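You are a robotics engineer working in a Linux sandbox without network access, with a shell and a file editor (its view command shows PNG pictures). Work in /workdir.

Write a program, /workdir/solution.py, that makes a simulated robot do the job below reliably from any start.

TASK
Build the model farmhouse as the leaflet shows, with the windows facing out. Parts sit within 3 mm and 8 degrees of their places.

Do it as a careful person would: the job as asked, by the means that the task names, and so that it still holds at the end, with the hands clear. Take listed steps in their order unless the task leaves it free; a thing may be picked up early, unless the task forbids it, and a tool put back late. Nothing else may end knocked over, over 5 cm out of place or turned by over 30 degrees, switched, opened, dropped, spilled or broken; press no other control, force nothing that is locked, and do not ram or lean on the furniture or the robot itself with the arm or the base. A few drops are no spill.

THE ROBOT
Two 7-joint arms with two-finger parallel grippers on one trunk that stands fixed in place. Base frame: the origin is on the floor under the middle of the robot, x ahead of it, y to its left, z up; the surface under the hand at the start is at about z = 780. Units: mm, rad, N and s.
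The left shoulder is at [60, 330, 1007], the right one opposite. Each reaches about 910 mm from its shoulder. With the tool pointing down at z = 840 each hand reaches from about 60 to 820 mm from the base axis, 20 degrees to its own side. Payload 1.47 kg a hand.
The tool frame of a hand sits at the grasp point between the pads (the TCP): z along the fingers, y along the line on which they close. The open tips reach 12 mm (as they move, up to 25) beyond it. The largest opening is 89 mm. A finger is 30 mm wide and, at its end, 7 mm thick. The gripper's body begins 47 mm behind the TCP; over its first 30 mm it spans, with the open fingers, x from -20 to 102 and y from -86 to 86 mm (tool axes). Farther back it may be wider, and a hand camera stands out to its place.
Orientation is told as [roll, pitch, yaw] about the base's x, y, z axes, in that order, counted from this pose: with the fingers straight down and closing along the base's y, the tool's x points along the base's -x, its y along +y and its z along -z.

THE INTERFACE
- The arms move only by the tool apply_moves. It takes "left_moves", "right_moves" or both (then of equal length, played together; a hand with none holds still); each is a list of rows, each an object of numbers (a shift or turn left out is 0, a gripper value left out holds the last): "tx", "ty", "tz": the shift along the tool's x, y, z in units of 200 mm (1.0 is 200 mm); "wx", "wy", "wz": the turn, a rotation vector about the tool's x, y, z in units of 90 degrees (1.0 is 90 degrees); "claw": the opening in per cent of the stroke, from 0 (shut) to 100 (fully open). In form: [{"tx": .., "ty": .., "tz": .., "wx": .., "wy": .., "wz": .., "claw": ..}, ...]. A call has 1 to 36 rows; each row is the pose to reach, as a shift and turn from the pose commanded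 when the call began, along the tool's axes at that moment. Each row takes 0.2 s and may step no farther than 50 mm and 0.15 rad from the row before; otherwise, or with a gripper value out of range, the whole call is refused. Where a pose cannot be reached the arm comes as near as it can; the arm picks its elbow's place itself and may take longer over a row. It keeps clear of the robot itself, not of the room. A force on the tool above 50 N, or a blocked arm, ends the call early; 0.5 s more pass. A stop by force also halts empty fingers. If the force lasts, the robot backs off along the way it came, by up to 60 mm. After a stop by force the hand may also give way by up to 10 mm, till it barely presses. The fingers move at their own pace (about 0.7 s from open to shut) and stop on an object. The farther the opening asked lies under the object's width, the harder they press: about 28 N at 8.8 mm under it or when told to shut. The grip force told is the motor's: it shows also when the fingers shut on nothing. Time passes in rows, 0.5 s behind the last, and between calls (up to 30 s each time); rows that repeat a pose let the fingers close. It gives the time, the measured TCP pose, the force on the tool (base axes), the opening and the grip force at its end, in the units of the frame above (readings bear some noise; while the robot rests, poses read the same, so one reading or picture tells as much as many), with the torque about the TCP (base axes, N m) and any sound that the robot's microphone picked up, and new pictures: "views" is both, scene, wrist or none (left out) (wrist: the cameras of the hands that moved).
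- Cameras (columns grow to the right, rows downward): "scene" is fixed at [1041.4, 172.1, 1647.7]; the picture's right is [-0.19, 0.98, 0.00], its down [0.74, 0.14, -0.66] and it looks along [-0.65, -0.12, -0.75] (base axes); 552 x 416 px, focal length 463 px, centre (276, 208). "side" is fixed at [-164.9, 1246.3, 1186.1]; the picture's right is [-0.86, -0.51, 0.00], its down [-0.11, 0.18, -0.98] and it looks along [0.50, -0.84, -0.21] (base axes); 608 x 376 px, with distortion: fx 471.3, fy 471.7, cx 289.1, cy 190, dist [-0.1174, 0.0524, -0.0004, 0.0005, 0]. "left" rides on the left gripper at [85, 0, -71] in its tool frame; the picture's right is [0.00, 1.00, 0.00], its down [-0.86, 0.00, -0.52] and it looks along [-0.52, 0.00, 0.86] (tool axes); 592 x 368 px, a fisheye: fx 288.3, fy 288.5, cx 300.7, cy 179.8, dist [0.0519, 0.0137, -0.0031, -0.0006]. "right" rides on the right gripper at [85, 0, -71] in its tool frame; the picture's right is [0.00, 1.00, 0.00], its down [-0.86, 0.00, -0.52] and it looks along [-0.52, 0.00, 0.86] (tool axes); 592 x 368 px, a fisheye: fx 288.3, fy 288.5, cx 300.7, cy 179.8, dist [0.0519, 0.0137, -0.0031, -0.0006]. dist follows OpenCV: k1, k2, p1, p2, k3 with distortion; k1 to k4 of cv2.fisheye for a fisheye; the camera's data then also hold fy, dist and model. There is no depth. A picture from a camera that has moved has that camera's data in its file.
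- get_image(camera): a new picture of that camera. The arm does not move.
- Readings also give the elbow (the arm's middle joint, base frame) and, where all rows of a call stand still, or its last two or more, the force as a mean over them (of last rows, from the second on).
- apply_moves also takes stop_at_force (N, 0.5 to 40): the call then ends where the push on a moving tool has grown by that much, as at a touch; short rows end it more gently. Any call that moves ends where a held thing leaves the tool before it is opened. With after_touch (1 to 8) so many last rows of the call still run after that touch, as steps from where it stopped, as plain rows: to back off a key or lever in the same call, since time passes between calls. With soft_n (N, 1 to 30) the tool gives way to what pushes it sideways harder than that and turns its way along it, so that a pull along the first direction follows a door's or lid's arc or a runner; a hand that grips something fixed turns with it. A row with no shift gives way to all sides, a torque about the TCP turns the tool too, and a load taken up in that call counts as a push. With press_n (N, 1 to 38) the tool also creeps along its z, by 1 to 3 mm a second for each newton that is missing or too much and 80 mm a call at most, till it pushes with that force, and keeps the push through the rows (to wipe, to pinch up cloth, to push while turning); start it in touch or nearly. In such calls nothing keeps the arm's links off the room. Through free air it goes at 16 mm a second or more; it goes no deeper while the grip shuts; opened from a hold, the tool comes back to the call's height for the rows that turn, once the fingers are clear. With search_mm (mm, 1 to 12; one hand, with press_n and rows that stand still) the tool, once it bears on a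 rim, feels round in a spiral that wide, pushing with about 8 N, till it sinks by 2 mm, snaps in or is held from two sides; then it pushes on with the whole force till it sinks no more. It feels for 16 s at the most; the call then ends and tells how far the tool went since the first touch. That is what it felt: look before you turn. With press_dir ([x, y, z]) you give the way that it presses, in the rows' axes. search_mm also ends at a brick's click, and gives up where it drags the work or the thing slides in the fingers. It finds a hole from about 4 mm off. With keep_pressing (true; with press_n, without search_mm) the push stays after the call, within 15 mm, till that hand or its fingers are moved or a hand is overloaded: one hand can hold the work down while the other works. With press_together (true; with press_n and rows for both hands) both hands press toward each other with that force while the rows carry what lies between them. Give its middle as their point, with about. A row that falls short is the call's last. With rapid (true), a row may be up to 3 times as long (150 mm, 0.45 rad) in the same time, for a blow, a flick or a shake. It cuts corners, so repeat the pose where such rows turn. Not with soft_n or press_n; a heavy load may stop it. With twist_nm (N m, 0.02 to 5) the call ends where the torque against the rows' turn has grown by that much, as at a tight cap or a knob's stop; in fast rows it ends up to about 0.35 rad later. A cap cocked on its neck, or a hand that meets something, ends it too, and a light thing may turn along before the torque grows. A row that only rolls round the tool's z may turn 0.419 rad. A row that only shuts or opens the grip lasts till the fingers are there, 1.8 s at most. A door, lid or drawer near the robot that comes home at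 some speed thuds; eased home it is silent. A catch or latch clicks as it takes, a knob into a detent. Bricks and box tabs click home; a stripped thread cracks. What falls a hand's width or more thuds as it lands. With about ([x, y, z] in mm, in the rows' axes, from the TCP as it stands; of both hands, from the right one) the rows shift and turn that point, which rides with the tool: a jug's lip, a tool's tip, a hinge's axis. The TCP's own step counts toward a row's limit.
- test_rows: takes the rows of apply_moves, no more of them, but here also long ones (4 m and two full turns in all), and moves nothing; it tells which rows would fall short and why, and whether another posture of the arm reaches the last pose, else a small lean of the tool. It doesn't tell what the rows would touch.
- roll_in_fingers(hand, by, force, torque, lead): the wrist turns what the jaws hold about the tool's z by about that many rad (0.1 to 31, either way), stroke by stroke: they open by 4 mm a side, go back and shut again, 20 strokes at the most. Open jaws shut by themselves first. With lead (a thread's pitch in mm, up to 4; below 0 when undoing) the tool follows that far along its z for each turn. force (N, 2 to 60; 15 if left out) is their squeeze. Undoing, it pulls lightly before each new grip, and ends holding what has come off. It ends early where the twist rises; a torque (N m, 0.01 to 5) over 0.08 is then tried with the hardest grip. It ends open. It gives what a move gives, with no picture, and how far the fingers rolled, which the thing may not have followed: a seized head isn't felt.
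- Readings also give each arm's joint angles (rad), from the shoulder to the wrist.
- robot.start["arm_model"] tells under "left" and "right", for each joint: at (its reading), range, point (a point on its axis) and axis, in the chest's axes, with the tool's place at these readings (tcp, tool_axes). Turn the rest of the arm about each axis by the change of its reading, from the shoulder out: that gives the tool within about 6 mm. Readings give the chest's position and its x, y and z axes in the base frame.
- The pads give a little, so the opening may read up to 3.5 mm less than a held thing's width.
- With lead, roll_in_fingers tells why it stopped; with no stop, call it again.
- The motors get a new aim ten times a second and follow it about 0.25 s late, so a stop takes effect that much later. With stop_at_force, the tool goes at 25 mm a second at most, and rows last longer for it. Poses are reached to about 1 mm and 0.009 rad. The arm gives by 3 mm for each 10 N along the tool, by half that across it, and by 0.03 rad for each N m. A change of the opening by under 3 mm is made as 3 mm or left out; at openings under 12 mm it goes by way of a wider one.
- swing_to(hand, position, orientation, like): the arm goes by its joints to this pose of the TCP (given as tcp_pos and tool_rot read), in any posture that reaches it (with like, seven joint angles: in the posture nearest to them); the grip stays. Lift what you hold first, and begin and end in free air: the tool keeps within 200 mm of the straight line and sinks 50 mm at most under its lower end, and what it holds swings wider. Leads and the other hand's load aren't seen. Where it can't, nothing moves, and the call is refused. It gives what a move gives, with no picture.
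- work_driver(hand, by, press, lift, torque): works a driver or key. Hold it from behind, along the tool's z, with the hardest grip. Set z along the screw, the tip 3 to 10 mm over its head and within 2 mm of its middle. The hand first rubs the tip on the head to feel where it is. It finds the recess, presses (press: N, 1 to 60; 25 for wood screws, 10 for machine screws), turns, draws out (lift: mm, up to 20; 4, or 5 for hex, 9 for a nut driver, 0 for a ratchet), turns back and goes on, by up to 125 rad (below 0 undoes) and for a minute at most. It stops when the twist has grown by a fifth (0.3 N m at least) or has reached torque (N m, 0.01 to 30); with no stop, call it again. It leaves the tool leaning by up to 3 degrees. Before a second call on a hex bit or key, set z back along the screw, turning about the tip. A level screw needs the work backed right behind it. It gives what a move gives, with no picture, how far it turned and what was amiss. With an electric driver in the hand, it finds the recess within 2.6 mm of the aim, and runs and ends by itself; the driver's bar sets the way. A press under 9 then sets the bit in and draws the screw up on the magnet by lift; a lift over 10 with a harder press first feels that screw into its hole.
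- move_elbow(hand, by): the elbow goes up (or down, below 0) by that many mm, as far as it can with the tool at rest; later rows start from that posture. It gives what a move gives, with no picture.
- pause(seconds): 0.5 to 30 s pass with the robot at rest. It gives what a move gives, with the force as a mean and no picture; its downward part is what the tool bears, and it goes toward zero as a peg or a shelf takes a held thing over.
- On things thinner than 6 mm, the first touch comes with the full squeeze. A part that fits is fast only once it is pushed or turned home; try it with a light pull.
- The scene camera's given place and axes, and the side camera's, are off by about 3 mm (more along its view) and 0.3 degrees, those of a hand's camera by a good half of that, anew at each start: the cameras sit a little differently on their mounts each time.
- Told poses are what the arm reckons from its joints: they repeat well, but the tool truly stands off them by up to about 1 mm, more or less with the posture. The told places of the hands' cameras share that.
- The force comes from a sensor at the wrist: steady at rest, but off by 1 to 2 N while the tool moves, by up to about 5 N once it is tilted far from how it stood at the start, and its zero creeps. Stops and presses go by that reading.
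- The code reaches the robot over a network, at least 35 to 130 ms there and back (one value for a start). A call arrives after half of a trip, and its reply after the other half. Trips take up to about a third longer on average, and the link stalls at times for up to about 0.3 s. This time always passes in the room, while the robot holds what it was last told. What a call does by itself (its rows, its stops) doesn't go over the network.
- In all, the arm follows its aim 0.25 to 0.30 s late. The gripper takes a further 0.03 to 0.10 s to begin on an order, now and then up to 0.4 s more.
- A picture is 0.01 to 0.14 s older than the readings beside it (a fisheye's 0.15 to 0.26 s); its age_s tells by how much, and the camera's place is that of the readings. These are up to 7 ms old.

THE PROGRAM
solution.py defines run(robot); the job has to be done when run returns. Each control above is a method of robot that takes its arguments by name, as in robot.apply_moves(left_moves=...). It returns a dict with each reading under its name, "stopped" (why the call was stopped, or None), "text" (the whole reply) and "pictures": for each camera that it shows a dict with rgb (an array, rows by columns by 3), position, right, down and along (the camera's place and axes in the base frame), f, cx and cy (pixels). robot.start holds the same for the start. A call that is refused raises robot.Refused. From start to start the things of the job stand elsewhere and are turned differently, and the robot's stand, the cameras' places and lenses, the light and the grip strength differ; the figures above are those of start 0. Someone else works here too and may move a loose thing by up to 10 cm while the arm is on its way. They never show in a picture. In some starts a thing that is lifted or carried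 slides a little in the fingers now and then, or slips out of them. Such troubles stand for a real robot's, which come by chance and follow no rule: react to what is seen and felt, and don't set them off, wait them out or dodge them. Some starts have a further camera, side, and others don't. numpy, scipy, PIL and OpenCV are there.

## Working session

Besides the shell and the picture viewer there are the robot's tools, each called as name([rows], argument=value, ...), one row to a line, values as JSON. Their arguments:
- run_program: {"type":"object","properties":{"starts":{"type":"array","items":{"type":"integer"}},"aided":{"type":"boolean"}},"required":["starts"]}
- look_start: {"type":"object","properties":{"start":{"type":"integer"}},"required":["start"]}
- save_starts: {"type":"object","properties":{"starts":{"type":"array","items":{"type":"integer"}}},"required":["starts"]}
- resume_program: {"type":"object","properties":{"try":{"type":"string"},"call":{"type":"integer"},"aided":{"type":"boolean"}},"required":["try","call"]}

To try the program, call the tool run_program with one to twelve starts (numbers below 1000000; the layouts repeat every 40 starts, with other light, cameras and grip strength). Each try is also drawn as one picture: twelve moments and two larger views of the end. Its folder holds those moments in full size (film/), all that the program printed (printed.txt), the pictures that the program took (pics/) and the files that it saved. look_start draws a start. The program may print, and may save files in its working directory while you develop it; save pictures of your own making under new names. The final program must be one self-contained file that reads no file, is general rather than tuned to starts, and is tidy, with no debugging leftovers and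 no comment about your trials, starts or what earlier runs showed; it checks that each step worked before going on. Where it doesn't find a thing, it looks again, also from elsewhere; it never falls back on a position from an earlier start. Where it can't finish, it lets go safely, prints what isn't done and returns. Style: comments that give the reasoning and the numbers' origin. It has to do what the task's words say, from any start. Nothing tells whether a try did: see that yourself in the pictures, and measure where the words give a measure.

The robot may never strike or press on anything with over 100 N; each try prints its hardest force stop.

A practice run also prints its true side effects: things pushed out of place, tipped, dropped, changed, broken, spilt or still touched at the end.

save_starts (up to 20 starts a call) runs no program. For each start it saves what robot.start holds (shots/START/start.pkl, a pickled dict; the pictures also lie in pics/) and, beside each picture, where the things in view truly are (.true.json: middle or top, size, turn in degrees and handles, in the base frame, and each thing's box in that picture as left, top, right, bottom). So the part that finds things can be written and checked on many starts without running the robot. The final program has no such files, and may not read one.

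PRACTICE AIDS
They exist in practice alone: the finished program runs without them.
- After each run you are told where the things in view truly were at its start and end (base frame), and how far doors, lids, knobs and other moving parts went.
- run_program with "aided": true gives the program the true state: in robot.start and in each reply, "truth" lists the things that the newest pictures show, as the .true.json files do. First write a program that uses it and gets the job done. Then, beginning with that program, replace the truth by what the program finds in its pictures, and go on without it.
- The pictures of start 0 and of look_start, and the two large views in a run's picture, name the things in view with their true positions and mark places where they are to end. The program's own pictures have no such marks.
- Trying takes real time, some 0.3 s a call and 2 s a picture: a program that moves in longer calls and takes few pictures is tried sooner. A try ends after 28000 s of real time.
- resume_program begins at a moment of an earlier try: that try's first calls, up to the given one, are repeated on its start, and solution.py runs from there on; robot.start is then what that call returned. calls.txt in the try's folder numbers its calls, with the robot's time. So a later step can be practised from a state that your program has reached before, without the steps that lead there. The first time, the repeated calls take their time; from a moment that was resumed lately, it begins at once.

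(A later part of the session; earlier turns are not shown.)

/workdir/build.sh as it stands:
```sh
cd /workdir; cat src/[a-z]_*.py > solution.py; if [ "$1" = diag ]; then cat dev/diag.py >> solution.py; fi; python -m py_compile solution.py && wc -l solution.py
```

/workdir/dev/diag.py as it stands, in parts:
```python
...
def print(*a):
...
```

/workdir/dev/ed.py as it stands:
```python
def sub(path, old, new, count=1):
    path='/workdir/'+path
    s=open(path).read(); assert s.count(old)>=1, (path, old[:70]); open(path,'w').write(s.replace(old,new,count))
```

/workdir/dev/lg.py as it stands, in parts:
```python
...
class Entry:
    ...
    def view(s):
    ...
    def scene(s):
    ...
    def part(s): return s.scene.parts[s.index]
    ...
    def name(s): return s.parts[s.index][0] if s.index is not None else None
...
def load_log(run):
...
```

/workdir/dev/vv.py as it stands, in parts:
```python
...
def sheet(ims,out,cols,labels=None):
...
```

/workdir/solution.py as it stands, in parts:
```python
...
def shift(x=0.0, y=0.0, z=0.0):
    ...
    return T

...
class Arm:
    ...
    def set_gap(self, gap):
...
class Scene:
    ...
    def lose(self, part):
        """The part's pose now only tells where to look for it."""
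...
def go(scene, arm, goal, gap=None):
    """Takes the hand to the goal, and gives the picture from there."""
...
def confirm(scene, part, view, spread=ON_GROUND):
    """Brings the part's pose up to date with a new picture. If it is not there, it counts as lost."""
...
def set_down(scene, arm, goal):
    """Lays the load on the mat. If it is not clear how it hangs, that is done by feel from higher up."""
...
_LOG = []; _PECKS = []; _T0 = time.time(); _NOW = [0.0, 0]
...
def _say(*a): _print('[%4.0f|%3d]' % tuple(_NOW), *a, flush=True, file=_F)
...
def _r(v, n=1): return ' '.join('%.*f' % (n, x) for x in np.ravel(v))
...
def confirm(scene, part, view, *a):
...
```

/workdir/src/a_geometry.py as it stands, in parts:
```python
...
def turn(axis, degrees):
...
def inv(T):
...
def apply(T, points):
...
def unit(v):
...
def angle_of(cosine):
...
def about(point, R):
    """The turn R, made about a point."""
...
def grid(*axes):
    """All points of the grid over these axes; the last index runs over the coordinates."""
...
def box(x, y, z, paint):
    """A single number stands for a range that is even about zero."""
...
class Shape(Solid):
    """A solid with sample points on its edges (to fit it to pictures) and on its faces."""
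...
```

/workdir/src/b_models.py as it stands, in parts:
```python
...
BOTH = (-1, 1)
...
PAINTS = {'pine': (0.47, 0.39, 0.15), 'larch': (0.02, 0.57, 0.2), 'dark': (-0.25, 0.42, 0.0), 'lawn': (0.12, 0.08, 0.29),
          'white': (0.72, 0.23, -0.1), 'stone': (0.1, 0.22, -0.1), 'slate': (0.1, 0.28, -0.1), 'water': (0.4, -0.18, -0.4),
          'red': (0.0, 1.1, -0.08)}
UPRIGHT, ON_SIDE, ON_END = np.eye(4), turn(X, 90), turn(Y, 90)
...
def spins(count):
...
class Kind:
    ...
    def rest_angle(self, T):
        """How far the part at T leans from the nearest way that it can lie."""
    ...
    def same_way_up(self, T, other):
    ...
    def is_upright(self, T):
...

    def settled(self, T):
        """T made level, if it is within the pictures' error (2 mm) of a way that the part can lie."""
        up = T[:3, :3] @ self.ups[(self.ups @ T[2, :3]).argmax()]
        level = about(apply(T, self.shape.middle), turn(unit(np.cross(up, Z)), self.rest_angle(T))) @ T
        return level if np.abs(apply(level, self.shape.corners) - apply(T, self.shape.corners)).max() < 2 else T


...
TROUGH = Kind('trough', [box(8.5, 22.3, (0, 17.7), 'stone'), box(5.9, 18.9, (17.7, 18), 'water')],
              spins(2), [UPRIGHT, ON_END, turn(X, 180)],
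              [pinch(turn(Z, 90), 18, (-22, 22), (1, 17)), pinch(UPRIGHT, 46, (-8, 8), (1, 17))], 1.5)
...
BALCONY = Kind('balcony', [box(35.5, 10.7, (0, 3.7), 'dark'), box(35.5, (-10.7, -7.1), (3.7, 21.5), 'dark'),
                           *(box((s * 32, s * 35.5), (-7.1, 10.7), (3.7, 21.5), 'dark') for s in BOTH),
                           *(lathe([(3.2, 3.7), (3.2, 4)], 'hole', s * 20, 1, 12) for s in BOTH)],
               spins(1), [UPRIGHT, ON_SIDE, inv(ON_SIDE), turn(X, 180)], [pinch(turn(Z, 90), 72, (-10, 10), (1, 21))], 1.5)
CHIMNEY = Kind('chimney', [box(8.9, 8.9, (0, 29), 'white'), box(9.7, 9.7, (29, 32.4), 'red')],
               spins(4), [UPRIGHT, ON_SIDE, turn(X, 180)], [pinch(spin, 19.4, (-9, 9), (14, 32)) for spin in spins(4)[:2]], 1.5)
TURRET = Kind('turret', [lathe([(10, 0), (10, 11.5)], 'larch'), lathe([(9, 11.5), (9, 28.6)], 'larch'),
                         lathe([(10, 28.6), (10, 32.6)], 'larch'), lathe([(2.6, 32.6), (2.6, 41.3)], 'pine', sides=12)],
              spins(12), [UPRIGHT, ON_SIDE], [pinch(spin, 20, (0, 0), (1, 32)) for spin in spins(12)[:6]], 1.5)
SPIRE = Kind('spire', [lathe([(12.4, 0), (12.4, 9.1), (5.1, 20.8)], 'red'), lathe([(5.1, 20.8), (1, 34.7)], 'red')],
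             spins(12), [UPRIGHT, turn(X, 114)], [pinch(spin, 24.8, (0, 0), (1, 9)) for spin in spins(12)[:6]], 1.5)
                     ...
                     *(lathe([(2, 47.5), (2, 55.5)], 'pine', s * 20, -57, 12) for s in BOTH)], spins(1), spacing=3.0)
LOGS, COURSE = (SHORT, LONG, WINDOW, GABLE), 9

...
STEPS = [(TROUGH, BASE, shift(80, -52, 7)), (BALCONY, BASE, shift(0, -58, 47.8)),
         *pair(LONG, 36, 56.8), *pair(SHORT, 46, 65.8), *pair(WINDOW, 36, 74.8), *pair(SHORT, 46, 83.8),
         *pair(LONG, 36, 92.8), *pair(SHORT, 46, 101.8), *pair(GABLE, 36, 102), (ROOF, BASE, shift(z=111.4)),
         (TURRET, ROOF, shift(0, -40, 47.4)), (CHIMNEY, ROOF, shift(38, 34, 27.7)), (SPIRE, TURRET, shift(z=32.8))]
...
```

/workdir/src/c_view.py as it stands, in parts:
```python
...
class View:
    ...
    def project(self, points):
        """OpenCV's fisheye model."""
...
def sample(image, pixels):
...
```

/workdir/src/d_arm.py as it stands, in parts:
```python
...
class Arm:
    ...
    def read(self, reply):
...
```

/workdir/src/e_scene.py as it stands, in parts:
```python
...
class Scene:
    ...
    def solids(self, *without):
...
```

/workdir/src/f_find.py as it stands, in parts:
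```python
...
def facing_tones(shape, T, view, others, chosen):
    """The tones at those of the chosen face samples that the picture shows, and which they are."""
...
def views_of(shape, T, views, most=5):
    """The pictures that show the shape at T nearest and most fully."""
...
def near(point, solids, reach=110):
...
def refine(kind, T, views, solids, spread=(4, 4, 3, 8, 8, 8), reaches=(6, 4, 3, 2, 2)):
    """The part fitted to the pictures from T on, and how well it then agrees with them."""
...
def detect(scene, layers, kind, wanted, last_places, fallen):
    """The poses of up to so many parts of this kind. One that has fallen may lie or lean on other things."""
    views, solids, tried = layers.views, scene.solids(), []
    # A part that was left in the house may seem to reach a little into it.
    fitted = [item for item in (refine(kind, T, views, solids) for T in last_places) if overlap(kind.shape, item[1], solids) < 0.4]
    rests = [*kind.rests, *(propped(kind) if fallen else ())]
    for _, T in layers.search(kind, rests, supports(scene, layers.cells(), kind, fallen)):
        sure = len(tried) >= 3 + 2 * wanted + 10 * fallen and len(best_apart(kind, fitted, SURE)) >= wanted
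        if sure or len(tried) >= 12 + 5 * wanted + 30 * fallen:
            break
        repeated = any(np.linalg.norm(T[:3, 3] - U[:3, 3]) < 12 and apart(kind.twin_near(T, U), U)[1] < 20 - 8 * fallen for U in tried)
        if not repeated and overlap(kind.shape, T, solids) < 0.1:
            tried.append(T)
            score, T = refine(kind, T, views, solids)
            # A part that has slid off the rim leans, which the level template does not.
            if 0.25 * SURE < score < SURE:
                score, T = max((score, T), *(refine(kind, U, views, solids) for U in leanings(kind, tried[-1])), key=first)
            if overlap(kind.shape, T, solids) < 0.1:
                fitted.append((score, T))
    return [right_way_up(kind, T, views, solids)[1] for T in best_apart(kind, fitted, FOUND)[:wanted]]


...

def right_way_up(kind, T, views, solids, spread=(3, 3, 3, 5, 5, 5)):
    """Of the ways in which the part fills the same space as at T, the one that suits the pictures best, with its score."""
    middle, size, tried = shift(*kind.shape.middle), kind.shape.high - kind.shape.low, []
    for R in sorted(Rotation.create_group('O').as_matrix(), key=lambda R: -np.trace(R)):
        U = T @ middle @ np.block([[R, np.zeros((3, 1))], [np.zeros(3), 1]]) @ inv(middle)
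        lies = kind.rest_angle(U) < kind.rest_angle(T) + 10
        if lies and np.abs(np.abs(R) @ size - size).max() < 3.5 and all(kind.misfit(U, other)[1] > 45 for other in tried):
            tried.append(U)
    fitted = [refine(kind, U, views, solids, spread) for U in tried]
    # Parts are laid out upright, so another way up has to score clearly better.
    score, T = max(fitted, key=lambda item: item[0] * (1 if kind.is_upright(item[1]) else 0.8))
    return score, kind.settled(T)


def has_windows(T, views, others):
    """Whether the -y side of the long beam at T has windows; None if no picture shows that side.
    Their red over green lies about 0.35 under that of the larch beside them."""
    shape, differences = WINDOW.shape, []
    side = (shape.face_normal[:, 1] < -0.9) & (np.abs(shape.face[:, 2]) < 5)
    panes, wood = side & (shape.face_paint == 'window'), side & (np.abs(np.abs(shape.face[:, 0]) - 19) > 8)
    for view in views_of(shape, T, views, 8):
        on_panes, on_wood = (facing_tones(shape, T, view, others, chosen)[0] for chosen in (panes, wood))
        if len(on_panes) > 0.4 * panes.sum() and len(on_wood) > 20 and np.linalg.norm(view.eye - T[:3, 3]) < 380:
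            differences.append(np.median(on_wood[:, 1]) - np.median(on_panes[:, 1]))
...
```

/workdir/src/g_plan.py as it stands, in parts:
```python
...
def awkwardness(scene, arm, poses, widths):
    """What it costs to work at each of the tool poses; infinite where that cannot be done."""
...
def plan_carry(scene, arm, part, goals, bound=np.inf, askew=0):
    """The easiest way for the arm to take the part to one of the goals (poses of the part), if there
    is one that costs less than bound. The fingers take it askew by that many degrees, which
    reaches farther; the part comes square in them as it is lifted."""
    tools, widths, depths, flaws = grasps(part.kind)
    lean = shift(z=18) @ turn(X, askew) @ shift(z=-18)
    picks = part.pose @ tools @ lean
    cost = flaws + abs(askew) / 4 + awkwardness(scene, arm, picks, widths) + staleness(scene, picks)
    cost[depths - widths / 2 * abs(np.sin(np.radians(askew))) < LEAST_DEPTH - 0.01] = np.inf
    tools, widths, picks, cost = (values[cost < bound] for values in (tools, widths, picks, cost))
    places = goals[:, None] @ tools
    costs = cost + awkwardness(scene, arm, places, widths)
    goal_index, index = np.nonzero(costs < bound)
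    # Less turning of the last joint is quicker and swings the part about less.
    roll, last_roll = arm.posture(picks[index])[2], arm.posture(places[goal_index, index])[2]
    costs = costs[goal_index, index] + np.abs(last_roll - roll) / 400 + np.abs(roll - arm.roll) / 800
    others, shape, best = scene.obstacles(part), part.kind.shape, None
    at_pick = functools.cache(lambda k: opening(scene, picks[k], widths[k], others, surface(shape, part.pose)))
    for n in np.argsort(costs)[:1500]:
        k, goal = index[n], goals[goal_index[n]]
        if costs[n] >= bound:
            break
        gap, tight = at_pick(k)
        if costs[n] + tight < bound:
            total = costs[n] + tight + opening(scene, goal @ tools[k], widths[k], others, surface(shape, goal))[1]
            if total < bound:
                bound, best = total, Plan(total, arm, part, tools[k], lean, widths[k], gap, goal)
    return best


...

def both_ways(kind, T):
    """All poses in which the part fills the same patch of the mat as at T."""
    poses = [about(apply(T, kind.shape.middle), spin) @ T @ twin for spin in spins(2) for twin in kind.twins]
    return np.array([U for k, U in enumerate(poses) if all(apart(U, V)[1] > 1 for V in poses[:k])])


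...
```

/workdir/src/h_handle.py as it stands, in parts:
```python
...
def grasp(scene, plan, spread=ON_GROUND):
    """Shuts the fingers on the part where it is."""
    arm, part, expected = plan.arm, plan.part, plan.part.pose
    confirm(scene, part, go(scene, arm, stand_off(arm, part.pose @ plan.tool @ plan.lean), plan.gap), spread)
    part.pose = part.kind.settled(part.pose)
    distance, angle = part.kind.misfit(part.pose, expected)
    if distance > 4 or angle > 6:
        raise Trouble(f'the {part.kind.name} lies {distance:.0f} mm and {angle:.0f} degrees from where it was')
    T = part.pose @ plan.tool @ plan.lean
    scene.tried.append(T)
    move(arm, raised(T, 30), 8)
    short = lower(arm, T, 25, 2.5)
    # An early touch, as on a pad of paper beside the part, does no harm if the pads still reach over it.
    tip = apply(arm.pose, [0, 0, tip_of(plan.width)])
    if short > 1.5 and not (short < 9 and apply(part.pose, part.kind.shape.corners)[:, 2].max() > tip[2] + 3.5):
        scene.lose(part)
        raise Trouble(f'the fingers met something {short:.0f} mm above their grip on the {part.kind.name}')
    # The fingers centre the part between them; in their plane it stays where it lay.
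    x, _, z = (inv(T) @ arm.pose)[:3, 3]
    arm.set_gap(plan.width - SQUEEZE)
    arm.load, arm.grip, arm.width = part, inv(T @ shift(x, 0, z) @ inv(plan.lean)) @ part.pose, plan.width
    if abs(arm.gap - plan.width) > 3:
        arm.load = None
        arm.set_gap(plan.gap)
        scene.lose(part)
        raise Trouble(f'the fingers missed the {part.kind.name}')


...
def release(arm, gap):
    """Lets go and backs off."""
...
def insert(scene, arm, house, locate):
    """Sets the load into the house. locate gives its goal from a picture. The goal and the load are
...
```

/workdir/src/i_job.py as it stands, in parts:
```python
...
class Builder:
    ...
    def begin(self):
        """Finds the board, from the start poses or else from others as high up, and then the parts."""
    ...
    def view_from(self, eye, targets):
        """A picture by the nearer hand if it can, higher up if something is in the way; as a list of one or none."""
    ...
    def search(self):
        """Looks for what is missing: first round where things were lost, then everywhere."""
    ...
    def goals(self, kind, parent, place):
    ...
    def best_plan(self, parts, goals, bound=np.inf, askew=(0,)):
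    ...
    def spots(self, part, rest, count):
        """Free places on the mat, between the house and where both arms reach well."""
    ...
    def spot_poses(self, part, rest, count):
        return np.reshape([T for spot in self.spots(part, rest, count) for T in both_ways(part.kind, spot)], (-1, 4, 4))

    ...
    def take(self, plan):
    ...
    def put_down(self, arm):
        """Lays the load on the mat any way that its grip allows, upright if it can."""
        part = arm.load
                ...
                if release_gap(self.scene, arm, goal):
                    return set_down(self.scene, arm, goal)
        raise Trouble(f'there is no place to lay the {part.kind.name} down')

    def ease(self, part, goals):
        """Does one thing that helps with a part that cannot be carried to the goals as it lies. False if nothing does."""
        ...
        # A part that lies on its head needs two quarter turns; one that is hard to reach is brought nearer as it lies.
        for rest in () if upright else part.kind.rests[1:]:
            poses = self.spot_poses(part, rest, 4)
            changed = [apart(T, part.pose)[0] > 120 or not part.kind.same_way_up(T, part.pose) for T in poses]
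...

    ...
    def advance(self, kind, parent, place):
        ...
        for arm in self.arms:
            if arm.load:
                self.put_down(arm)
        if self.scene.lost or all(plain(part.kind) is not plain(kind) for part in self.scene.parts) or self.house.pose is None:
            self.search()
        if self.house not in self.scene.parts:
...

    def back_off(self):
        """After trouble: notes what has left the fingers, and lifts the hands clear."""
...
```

View /tmp/a.png

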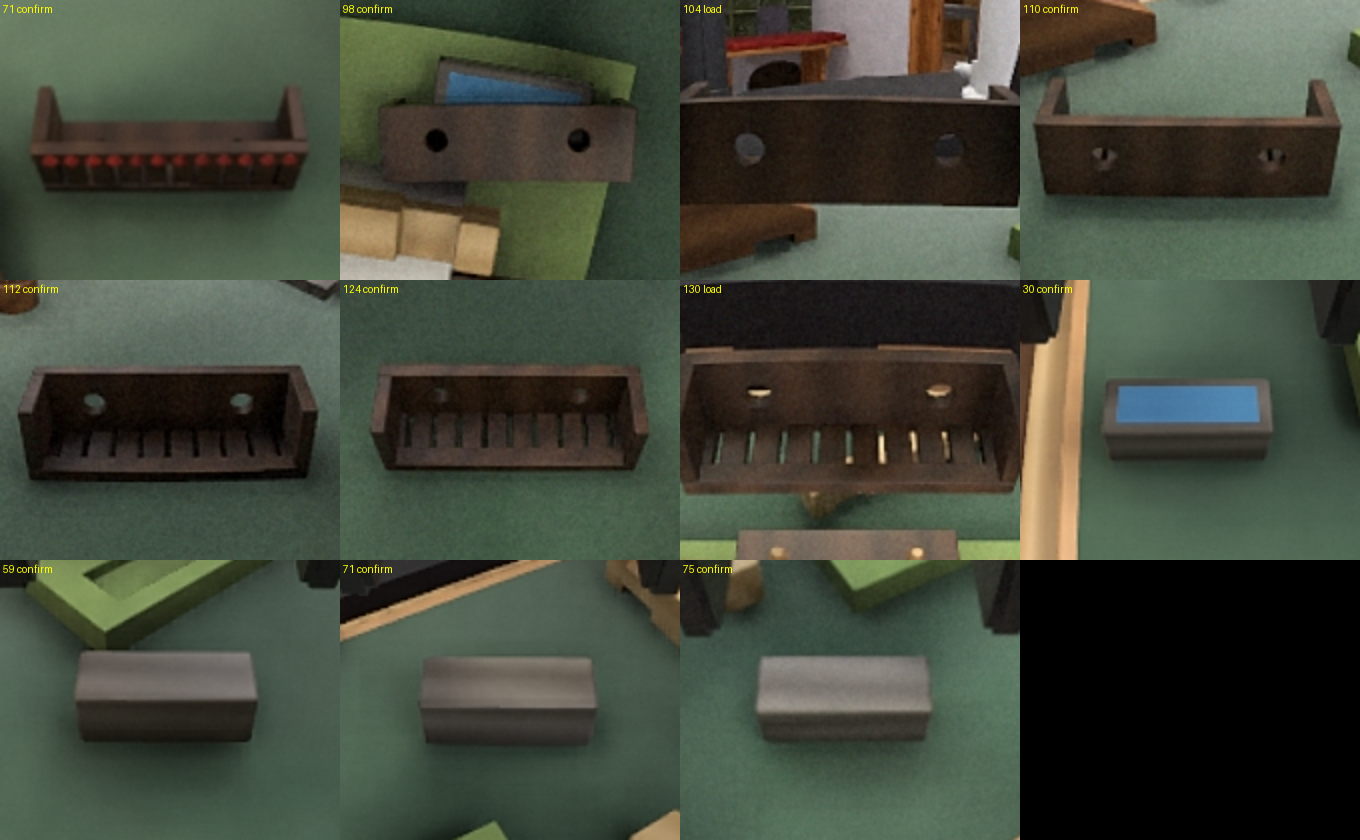

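```bash
cd /workdir && rm -f /tmp/a.png && cat > /tmp/t.py <<'E'
import sys; sys.path.insert(0,'/workdir/dev')
from lg import *
ims=[];labels=[]
for run in ('017_start1016','017_start3','017_start4','017_start7','017_start24','017_start5'):
    L=load_log(run)
    es=[e for e in L if e.name=='balcony' and e.what in('confirm','load','seat')][:5]
    for e in es:
        sc,T=refine(BALCONY,e.part.pose,[e.view],[],(2,2,2,2,2,2))
        v=unit(apply(inv(T),e.view.eye))
        if v[1]<-0.35 and len(ims)<6 and e.what!='load':
            g=grid(np.arange(-40,40,.15),-11.2,np.arange(26,-4,-.15))[:,0].transpose(1,0,2)
            im=sample(e.view.smooth,e.view.project(apply(T,g)))
            t=sample(e.view.tones,e.view.project(apply(T,g)))[:,60:-60,1]
            print(run,e.what,v.round(2),' '.join('%d:%.2f'%(26-.15*k,np.median(t[k])) for k in range(20,160,10)))
            ims.append(Image.fromarray(im.astype(np.uint8))); labels.append(f'{run} {e.what}')
sheet(ims,'/tmp/a.png',2,labels)
E
python /tmp/t.py
```

```text
017_start1016 confirm [ 0.   -0.5   0.87] 23:0.47 21:0.71 20:0.92 18:0.95 17:0.84 15:0.64 14:0.46 12:0.39 11:0.37 9:0.38 8:0.39 6:0.38 5:0.36 3:0.33
017_start1016 confirm [-0.01 -1.   -0.06] 23:0.10 21:0.21 20:0.36 18:0.37 17:0.38 15:0.37 14:0.37 12:0.38 11:0.38 9:0.36 8:0.37 6:0.39 5:0.38 3:0.39
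017_start1016 confirm [-0.   -0.85 -0.53] 23:0.02 21:0.11 20:0.37 18:0.45 17:0.43 15:0.43 14:0.41 12:0.42 11:0.42 9:0.42 8:0.42 6:0.41 5:0.42 3:0.43
017_start3 seat [-0.01 -0.67  0.74] 23:0.32 21:0.52 20:0.84 18:0.87 17:0.70 15:0.49 14:0.45 12:0.44 11:0.44 9:0.45 8:0.45 6:0.43 5:0.40 3:0.42
017_start4 confirm [ 0.03 -0.51  0.86] 23:0.42 21:0.69 20:0.97 18:1.00 17:0.87 15:0.66 14:0.55 12:0.52 11:0.52 9:0.51 8:0.50 6:0.47 5:0.45 3:0.51
017_start4 seat [ 0.01 -0.68  0.73] 23:0.34 21:0.50 20:0.80 18:0.87 17:0.68 15:0.47 14:0.43 12:0.43 11:0.43 9:0.43 8:0.43 6:0.42 5:0.41 3:0.43
```

View /tmp/a.png

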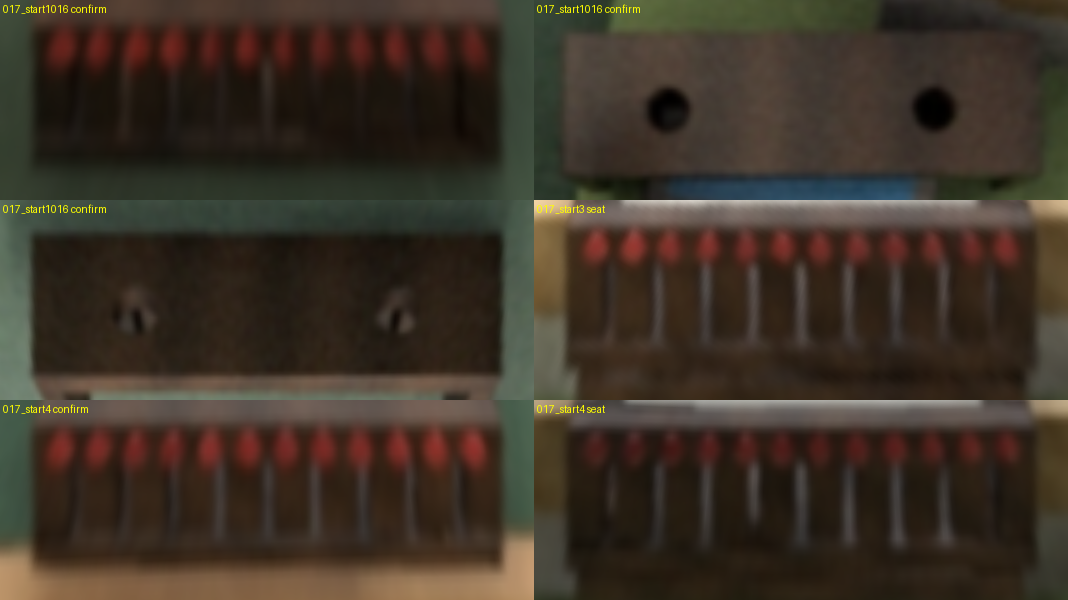

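```bash
cd /workdir && python - <<'E'
import sys; sys.path.insert(0,'dev')
from ed import sub
sub('src/b_models.py', """LOGS, COURSE =""", """# Some parts have the same outline whichever way up they lie. What tells is where the flowers, the water
# and the chimney's cap are: these patches, each with the range of its red over green (see PAINTS).
MARKS = {BALCONY: (Shape([box(31, (-11.6, -11), (17.5, 20), 'red')], 1.0), 0.6, 2),
         TROUGH: (Shape([box(4, 17, (18, 18.3), 'water')], 1.0), -2, 0.02),
         CHIMNEY: (Shape([box(9.8, 9.8, (30, 31.8), 'red')], 1.0), 0.6, 2)}
LOGS, COURSE =""")
sub('src/f_find.py', """    # Parts are laid out upright, so another way up has to score clearly better.
    score, T = max(fitted, key=lambda item: item[0] * (1 if kind.is_upright(item[1]) else 0.8))
    return score, kind.settled(T)
""", """    # Parts are laid out upright, so another way up has to score clearly better.
    _, T = max(fitted, key=lambda item: item[0] * (1 if kind.is_upright(item[1]) else 0.8) * 2 ** shows_mark(kind, item[1], views, solids))
    return kind.settled(T)


def shows_mark(kind, T, views, solids):
    \"\"\"1 if the pictures show the part's coloured mark where T has it, -1 if they do not, 0 if that spot is hidden.\"\"\"
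    if kind not in MARKS:
        return 0
    (mark, low, high), others = MARKS[kind], [(kind.shape, T), *near(T[:3, 3], solids)]
    reds = [facing_tones(mark, T, view, others, True)[0][:, 1] for view in views_of(kind.shape, T, views, 8)]
    reds = [np.median(red) for red in reds if len(red) > 0.1 * len(mark.face)]
    return 0 if not reds else 1 if 2 * sum(low < red < high for red in reds) >= len(reds) else -1
""")
sub('src/f_find.py', """[right_way_up(kind, T, views, solids)[1] for T""", """[right_way_up(kind, T, views, solids) for T""")
sub('src/f_find.py', """the one that suits the pictures best, with its score.""", """the one that suits the pictures best.""")
E
cat > /tmp/t.py <<'E'
import sys; sys.path.insert(0,'/workdir/dev')
from lg import *
for run in ['016_start0','016_start1','016_start2','016_start13']+['017_start%d'%s for s in (3,4,5,6,7,24,1015,1016)]:
    L=load_log(run); calls=sorted({e.call for e in L if e.what=='find'})
    for c in calls[:4 if '101' in run else 1]:
        views=[e.view for e in L if e.what=='find' and e.call==c]; sc=[e for e in L if e.call>c][0].scene
        out=[]
        for p in sc.parts:
            if p.kind in MARKS:
                mark=MARKS[p.kind][0]; T=p.pose; others=[(p.kind.shape,T),*sc.solids(p)]
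                reds=[facing_tones(mark,T,v,others,True)[0][:,1] for v in views_of(p.kind.shape,T,views,8)]
                reds=[np.median(r) for r in reds if len(r)>.1*len(mark.face)]
                if not views_of(p.kind.shape,T,views) or c>40 and np.linalg.norm(views[0].eye-p.middle)>280: continue
                U=right_way_up(p.kind,T,views,sc.solids(p))
                out.append('%s %s up %s'%(p.kind.name[:3],' '.join('%.2f'%r for r in reds),U[2,:3].round().astype(int)))
        print(run[4:],c,' | '.join(out))
E
python /tmp/t.py
```

```text
start0 28 bal 0.81 0.69 0.79 up [0 0 1] | tro -0.27 -0.25 -0.25 -0.24 -0.22 up [0 0 1] | chi  up [0 0 1]
start1 28 bal 0.88 0.80 up [0 0 1] | tro -0.26 -0.24 -0.24 -0.22 up [0 0 1] | chi  up [0 0 1]
start2 28 bal 0.72 0.76 0.83 0.78 0.77 up [0 0 1] | tro -0.25 -0.24 -0.15 -0.26 -0.18 -0.23 up [0 0 1] | chi  up [0 0 1]
start13 28 bal 0.51 up [0 1 0] | tro -0.29 -0.11 -0.30 -0.32 -0.27 -0.25 -0.27 up [0 0 1] | chi  up [0 0 1]
start3 28 bal 0.83 0.74 up [0 0 1] | tro -0.27 -0.32 0.02 -0.17 -0.21 up [0 0 1] | chi  up [0 0 1]
start4 28 bal  up [0 0 1] | tro -0.22 -0.24 -0.28 -0.22 up [0 0 1] | chi  up [0 0 1]
start5 28 bal 0.76 0.82 0.77 0.77 up [0 0 1] | tro -0.15 -0.07 -0.27 -0.29 -0.31 up [0 0 1] | chi  up [0 0 1]
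start6 28 bal 0.78 up [0 0 1] | tro -0.25 -0.29 -0.25 up [0 0 1] | chi  up [0 0 1]
start7 28 bal  up [0 0 1] | tro -0.25 -0.27 -0.27 -0.24 up [0 0 1] | chi  up [0 0 1]
start24 28 bal  up [0 0 1] | tro -0.21 -0.05 -0.23 -0.27 -0.21 up [0 0 1] | chi  up [0 0 1]
start1015 28 bal 0.71 0.88 0.76 up [0 0 1] | tro -0.27 -0.22 -0.23 up [0 0 1] | chi  up [0 0 1]
start1015 54 bal 0.79 0.77 0.79 up [0 0 1] | tro  up [ 0  0 -1]
start1016 28 bal 0.81 up [0 0 1] | tro -0.15 -0.11 -0.27 -0.24 -0.26 -0.24 up [0 0 1] | chi  up [0 0 1]
start1016 53 bal  up [0 0 1] | chi  up [0 0 1] | tro -0.24 -0.27 -0.19 -0.26 -0.09 up [0 0 1]
start1016 94 chi  up [0 0 1] | bal 0.35 0.36 0.42 0.42 0.36 up [0 1 0]
start1016 122 chi  up [0 0 1] | bal 0.41 up [0 1 0]
```

```bash
cd /workdir && python - <<'E'
import sys; sys.path.insert(0,'dev')
from ed import sub
sub('src/b_models.py', """these patches, each with the range of its red over green (see PAINTS).
MARKS = {BALCONY: (Shape([box(31, (-11.6, -11), (17.5, 20), 'red')], 1.0), 0.6, 2),
         TROUGH: (Shape([box(4, 17, (18, 18.3), 'water')], 1.0), -2, 0.02),
         CHIMNEY: (Shape([box(9.8, 9.8, (30, 31.8), 'red')], 1.0), 0.6, 2)}
""", """these patches, each with the red over green (see PAINTS) of the part's body and its own.
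MARKS = {BALCONY: (Shape([box(31, (-11.6, -11), (17.5, 20), 'red')], 1.0), 0.4, 0.75),
         TROUGH: (Shape([box(4, 17, (18, 18.3), 'water')], 1.0), 0.22, -0.18),
         CHIMNEY: (Shape([box(9.8, 9.8, (30, 31.8), 'red')], 1.0), 0.23, 0.8)}
""")
sub('src/f_find.py', """    \"\"\"1 if the pictures show the part's coloured mark where T has it, -1 if they do not, 0 if that spot is hidden.\"\"\"
    if kind not in MARKS:
        return 0
    (mark, low, high), others = MARKS[kind], [(kind.shape, T), *near(T[:3, 3], solids)]
    reds = [facing_tones(mark, T, view, others, True)[0][:, 1] for view in views_of(kind.shape, T, views, 8)]
    reds = [np.median(red) for red in reds if len(red) > 0.1 * len(mark.face)]
    return 0 if not reds else 1 if 2 * sum(low < red < high for red in reds) >= len(reds) else -1
""", """    \"\"\"Up to 1 if the pictures show the part's coloured mark where T has it, down to -1 if they do not.
    From over 300 mm a mark blurs into the body, so such pictures have no say.\"\"\"
    if kind not in MARKS:
        return 0
    (mark, body, own), others = MARKS[kind], [(kind.shape, T), *near(T[:3, 3], solids)]
    reds = [facing_tones(mark, T, view, others, True)[0][:, 1] for view in views if np.linalg.norm(view.eye - T[:3, 3]) < 300]
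    votes = [np.clip(2 * (np.median(red) - body) / (own - body) - 1, -1, 1) for red in reds if len(red) > 15]
    return sum(votes) / max(len(votes), 1)
""")
# quarter turns that the part finishes by itself
sub('src/b_models.py', """    def settled(self, T):
        \"\"\"T made level, if it is within the pictures' error (2 mm) of a way that the part can lie.\"\"\"
        up = T[:3, :3] @ self.ups[(self.ups @ T[2, :3]).argmax()]
        level = about(apply(T, self.shape.middle), turn(unit(np.cross(up, Z)), self.rest_angle(T))) @ T
        return""", """    def levelled(self, T, pivot):
        \"\"\"T turned about the pivot into the nearest way that the part can lie.\"\"\"
        up = T[:3, :3] @ self.ups[(self.ups @ T[2, :3]).argmax()]
        return about(pivot, turn(unit(np.cross(up, Z)), self.rest_angle(T))) @ T

    def settled(self, T):
        \"\"\"T made level, if it is within the pictures' error (2 mm) of a way that the part can lie.\"\"\"
        level = self.levelled(T, apply(T, self.shape.middle))
        return""")
sub('src/h_handle.py', """    part.pose = part.kind.settled(part.pose)
    release(arm, gap)
""", """    corners = apply(part.pose, part.kind.shape.corners)
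    part.pose = part.kind.levelled(part.pose, corners[corners[:, 2].argmin()])
    release(arm, gap)
""")
sub('src/g_plan.py', """def both_ways(kind, T):
    \"\"\"All poses in which the part fills the same patch of the mat as at T.\"\"\"
    poses = [about(apply(T, kind.shape.middle), spin) @ T @ twin for spin in spins(2) for twin in kind.twins]
    return""", """def both_ways(part, T):
    \"\"\"All poses in which the part, when let go, comes to fill the same patch of the mat as at T. The hand has room
    to tilt by about 75 degrees in all, so a small part that is to be turned over is set on an edge and tips the rest
    of the way. It leans by two thirds at most of the angle at which it would tip back.\"\"\"
    kind, leaning = part.kind, [T]
    corners, middle = apply(T, kind.shape.corners), apply(T, kind.shape.middle)
    foot = corners[corners[:, 2] < corners[:, 2].min() + 0.5]
    for way, angle in itertools.product([s * axis for axis in T[:3, :3].T if abs(axis[2]) < 0.1 for s in BOTH], (17, 29)):
        edge = foot[(foot @ way).argmax()]
        if kind not in LOGS and not kind.same_way_up(T, part.pose) and angle < 0.67 * angle_of((middle - edge)[2] / np.hypot((middle - edge)[2], (middle - edge) @ way)):
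            leaning.append(about(edge, turn(np.cross(Z, way), angle)) @ T)
    poses = [about(middle, spin) @ U @ twin for U in leaning for spin in spins(2) for twin in kind.twins]
    return""")
s=open('src/i_job.py').read().replace('both_ways(part.kind, spot)','both_ways(part, spot)'); open('src/i_job.py','w').write(s)
sub('src/g_plan.py', """    costs = cost + awkwardness(scene, arm, places, widths)
""", """    costs = cost + awkwardness(scene, arm, places, widths) + np.array([part.kind.rest_angle(T) / 15 for T in goals])[:, None]
""")
sub('src/i_job.py', """        for rest in () if upright else part.kind.rests[1:]:
""", """        for rest in [rest for rest in part.kind.rests[1:] if rest[2, 2] > -0.5 and not upright]:
""")
E
sed -i 's/reds=\[np.median(r) for r in reds if len(r)>.1\*len(mark.face)\]/reds=[shows_mark(p.kind,T,views,sc.solids(p))]/' /tmp/t.py; python /tmp/t.py; sed -n '/def ease/,/def side_views/p' src/i_job.py
```

```text
start0 28 bal 0.26 up [0 0 1] | tro 1.00 up [0 0 1] | chi 0.14 up [0 0 1]
start1 28 bal 0.16 up [0 0 1] | tro 1.00 up [0 0 1] | chi -0.08 up [0 0 1]
start2 28 bal 0.84 up [0 0 1] | tro 0.92 up [0 0 1] | chi 0.72 up [0 0 1]
start13 28 bal -0.39 up [0 1 0] | tro 0.92 up [0 0 1] | chi 1.00 up [0 0 1]
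start3 28 bal 1.00 up [0 0 1] | tro 1.00 up [0 0 1] | chi 0.55 up [0 0 1]
start4 28 bal -0.24 up [0 0 1] | tro 1.00 up [0 0 1] | chi 0.90 up [0 0 1]
start5 28 bal 0.73 up [0 0 1] | tro 0.76 up [0 0 1] | chi 0.87 up [0 0 1]
start6 28 bal 0.00 up [0 0 1] | tro 1.00 up [0 0 1] | chi 1.00 up [0 0 1]
start7 28 bal -0.37 up [0 0 1] | tro 1.00 up [0 0 1] | chi 0.67 up [0 0 1]
start24 28 bal 0.01 up [0 0 1] | tro 0.78 up [0 0 1] | chi 1.00 up [0 0 1]
start1015 28 bal 0.36 up [0 0 1] | tro 1.00 up [0 0 1] | chi 0.00 up [0 0 1]
start1015 54 bal 0.73 up [0 0 1] | tro 0.00 up [ 0  0 -1]
start1016 28 bal -0.33 up [0 0 1] | tro 0.88 up [0 0 1] | chi 0.00 up [0 0 1]
start1016 53 bal -0.88 up [0 1 0] | chi 0.00 up [0 0 1] | tro 0.91 up [0 0 1]
start1016 94 chi 0.82 up [0 0 1] | bal -0.95 up [ 0  0 -1]
start1016 122 chi 0.47 up [0 0 1] | bal -0.98 up [0 1 0]
    def ease(self, part, goals):
        """Does one thing that helps with a part that cannot be carried to the goals as it lies. False if nothing does."""
        upright, askew = part.kind.is_upright(part.pose), (0, -10, 10)
        if self.shift_part(self.plan_stage(part, goals, 30)) or not upright and self.hand_over(part):
            return True
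        if self.shift_part(self.plan_stage(part, goals, 30, askew[1:])):
            return True
        # A part that lies on its head needs two quarter turns; one that is hard to reach is brought nearer as it lies.
        for rest in [rest for rest in part.kind.rests[1:] if rest[2, 2] > -0.5 and not upright]:
            poses = self.spot_poses(part, rest, 4)
            changed = [apart(T, part.pose)[0] > 120 or not part.kind.same_way_up(T, part.pose) for T in poses]
            if self.shift_part(self.best_plan([part], poses[changed], askew=askew)):
                return True
        plan = plan_drag(self.scene, self.arms, part)
        if plan:
            self.scene.park(plan[0].other)
            drag(self.scene, part, *plan)
            return True
        own = surface(part.kind.shape, part.pose)
        gaps = {other: clearances(other.kind.shape, other.pose, own, 45).min() for other in self.scene.parts
                if other not in (part, self.house)}
        return any(self.shift_part(self.best_plan([other], self.spot_poses(other, rest, 4), askew=askew))
                   for other in sorted(gaps, key=gaps.get) if gaps[other] < 45 for rest in other.kind.rests)

    def side_views(self, arm, part):
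```

```bash
cd /workdir && python - <<'E'
import sys; sys.path.insert(0,'dev')
from ed import sub
sub('src/b_models.py', """# Some parts have the same outline whichever way up they lie. What tells is where the flowers, the water
# and the chimney's cap are: these patches, each with the red over green (see PAINTS) of the part's body and its own.
MARKS = {BALCONY: (Shape([box(31, (-11.6, -11), (17.5, 20), 'red')], 1.0), 0.4, 0.75),
         TROUGH: (Shape([box(4, 17, (18, 18.3), 'water')], 1.0), 0.22, -0.18),
         CHIMNEY: (Shape([box(9.8, 9.8, (30, 31.8), 'red')], 1.0), 0.23, 0.8)}
""", """# Two parts have the same outline whichever way up they lie. What tells is where the flowers and the water
# are: these patches, each with the red over green (see PAINTS) of the part's body and its own.
MARKS = {BALCONY: (Shape([box(31, (-11.3, -11.29), (17.5, 20), 'red')], 1.0), 0.4, 0.75),
         TROUGH: (Shape([box(4, 17, (18.2, 18.21), 'water')], 1.0), 0.22, -0.18)}
""")
sub('src/f_find.py', "[right_way_up(kind, T, views, solids) for T", "[right_way_up(kind, T, views, solids, fallen) for T")
sub('src/f_find.py', "def right_way_up(kind, T, views, solids, spread=(3, 3, 3, 5, 5, 5)):", "def right_way_up(kind, T, views, solids, fallen):")
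sub('src/f_find.py', """    fitted = [refine(kind, U, views, solids, spread) for U in tried]
""", """    fitted = [refine(kind, U, views, solids, (3, 3, 3, 5, 5, 5)) for U in tried]
    if fallen and kind in MARKS:
        fitted = [(score * 2 ** shows_mark(kind, U, views, solids), U) for score, U in fitted]
""")
sub('src/f_find.py', """    _, T = max(fitted, key=lambda item: item[0] * (1 if kind.is_upright(item[1]) else 0.8) * 2 ** shows_mark(kind, item[1], views, solids))
""", """    _, T = max(fitted, key=lambda item: item[0] * (1 if kind.is_upright(item[1]) else 0.8))
""")
sub('src/f_find.py', """    if kind not in MARKS:
        return 0
    (mark""", """    (mark""")
sub('src/f_find.py', "if len(red) > 15]", "if len(red) > 0.2 * len(mark.face)]")
sub('src/i_job.py', """            if arm.load:
                self.put_down(arm)
        if self.scene.lost""", """            if arm.load:
                # It has given trouble, perhaps because it is not the way up that it was thought to be.
                self.scene.lose(self.put_down(arm))
        if self.scene.lost""")
sub('src/i_job.py', """                    return set_down(self.scene, arm, goal)
""", """                    set_down(self.scene, arm, goal)
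                    return part
""")
sub('src/i_job.py', """Lays the load on the mat any way that its grip allows, upright if it can.""", """Lays the load on the mat any way that its grip allows, upright if it can, and gives the part.""")
sub('src/g_plan.py', """    for way, angle in itertools.product([s * axis for axis in T[:3, :3].T if abs(axis[2]) < 0.1 for s in BOTH], (17, 29)):
        edge = foot[(foot @ way).argmax()]
        if kind not in LOGS and not kind.same_way_up(T, part.pose) and angle < 0.67 * angle_of((middle - edge)[2] / np.hypot((middle - edge)[2], (middle - edge) @ way)):
            leaning.append(about(edge, turn(np.cross(Z, way), angle)) @ T)
""", """    if kind not in LOGS and not kind.same_way_up(T, part.pose):
        for way in [s * axis for axis in T[:3, :3].T if abs(axis[2]) < 0.1 for s in BOTH]:
            edge = foot[(foot @ way).argmax()]
            tipping = np.degrees(np.arctan2((edge - middle) @ way, (middle - edge)[2]))
            leaning += [about(edge, turn(np.cross(Z, way), angle)) @ T for angle in (17, 29) if angle < 0.67 * tipping]
""")
E
sed -i 's/U=right_way_up(p.kind,T,views,sc.solids(p))/U=right_way_up(p.kind,T,views,sc.solids(p),True)/' /tmp/t.py; python /tmp/t.py
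cat > dev/t_lab.py <<'E'

# drop lab: tumble each small part, then stand it up again
def _build(self):
    self.begin(); self.search(); scene = self.scene
    rng = np.random.default_rng(_START)
    kinds = [TROUGH, BALCONY, CHIMNEY, TURRET, SPIRE]
    for kind in kinds:
        if scene.lost: self.search()
        part = [p for p in scene.parts if p.kind is kind][0]
        try:
            spot = self.spots(part, UPRIGHT, 1)[0]
            tilts = [shift(z=rng.uniform(50, 110)) @ about(apply(P, kind.shape.middle), turn(np.array([np.cos(a), np.sin(a), 0]), 35)) @ P
                     for P in both_ways(part, spot)[:4] for a in rng.uniform(0, 6.3, 6)]
            plan = self.best_plan([part], np.array(tilts))
            self.take(plan); go(scene, plan.arm, plan.goal @ plan.tool)
            _say('!! LAB DROP', kind.name, _r(part.middle, 0))
            plan.arm.set_gap(plan.width + 8); plan.arm.load = None; scene.lose(part)
            self.back_off()
        except Trouble as t: print(t); self.back_off()
        if kind in (TROUGH, BALCONY): goals = self.goals(*[s for s in STEPS if s[0] is kind][0])
        else: goals = self.house.pose @ shift(0, 0, 150) @ kind.twins
        for n in range(8):
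            try:
                for arm in self.arms:
                    if arm.load: scene.lose(self.put_down(arm))
                if scene.lost or not [p for p in scene.parts if p.kind is kind]: self.search()
                part = [p for p in scene.parts if p.kind is kind]
                if not part: _say('!! LAB not found', kind.name); break
                part = part[0]
                if kind.is_upright(part.pose) and self.best_plan([part], goals):
                    v = self.view_from(part.middle + [-70, 0, 140], part.middle[None])
                    confirm(scene, part, v[0]); _LOG[-1]['what'] = 'final'
                    _say('!! LAB OK', kind.name, n, _r(part.middle, 0)); break
                if not self.ease(part, goals): _say('!! LAB stuck', kind.name); break
            except Trouble as t: print(t); self.back_off()
Builder.build = _build
E
bash build.sh diag && cat dev/t_lab.py >> solution.py
```

```text
start0 28 bal 1.00 up [0 0 1] | tro 1.00 up [0 0 1]
start1 28 bal 1.00 up [0 0 1] | tro 1.00 up [0 0 1]
start2 28 bal 0.00 up [0 0 1] | tro 0.92 up [0 0 1]
start13 28 bal 0.00 up [0 0 1] | tro 0.89 up [0 0 1]
start3 28 bal 1.00 up [0 0 1] | tro 1.00 up [0 0 1]
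start4 28 bal 0.00 up [0 0 1] | tro 1.00 up [0 0 1]
start5 28 bal 1.00 up [0 0 1] | tro 0.76 up [0 0 1]
start6 28 bal 0.00 up [0 0 1] | tro 1.00 up [0 0 1]
start7 28 bal 0.00 up [0 0 1] | tro 1.00 up [0 0 1]
start24 28 bal 0.00 up [0 0 1] | tro 0.78 up [0 0 1]
start1015 28 bal 0.00 up [0 0 1] | tro 1.00 up [0 0 1]
start1015 54 bal 1.00 up [0 0 1] | tro 0.00 up [ 0  0 -1]
start1016 28 bal 1.00 up [0 0 1] | tro 0.88 up [0 0 1]
start1016 53 bal 0.00 up [0 0 1] | tro 0.92 up [0 0 1]
start1016 94 bal -0.94 up [ 0  0 -1]
start1016 122 bal -0.90 up [0 1 0]
2067 solution.py
```

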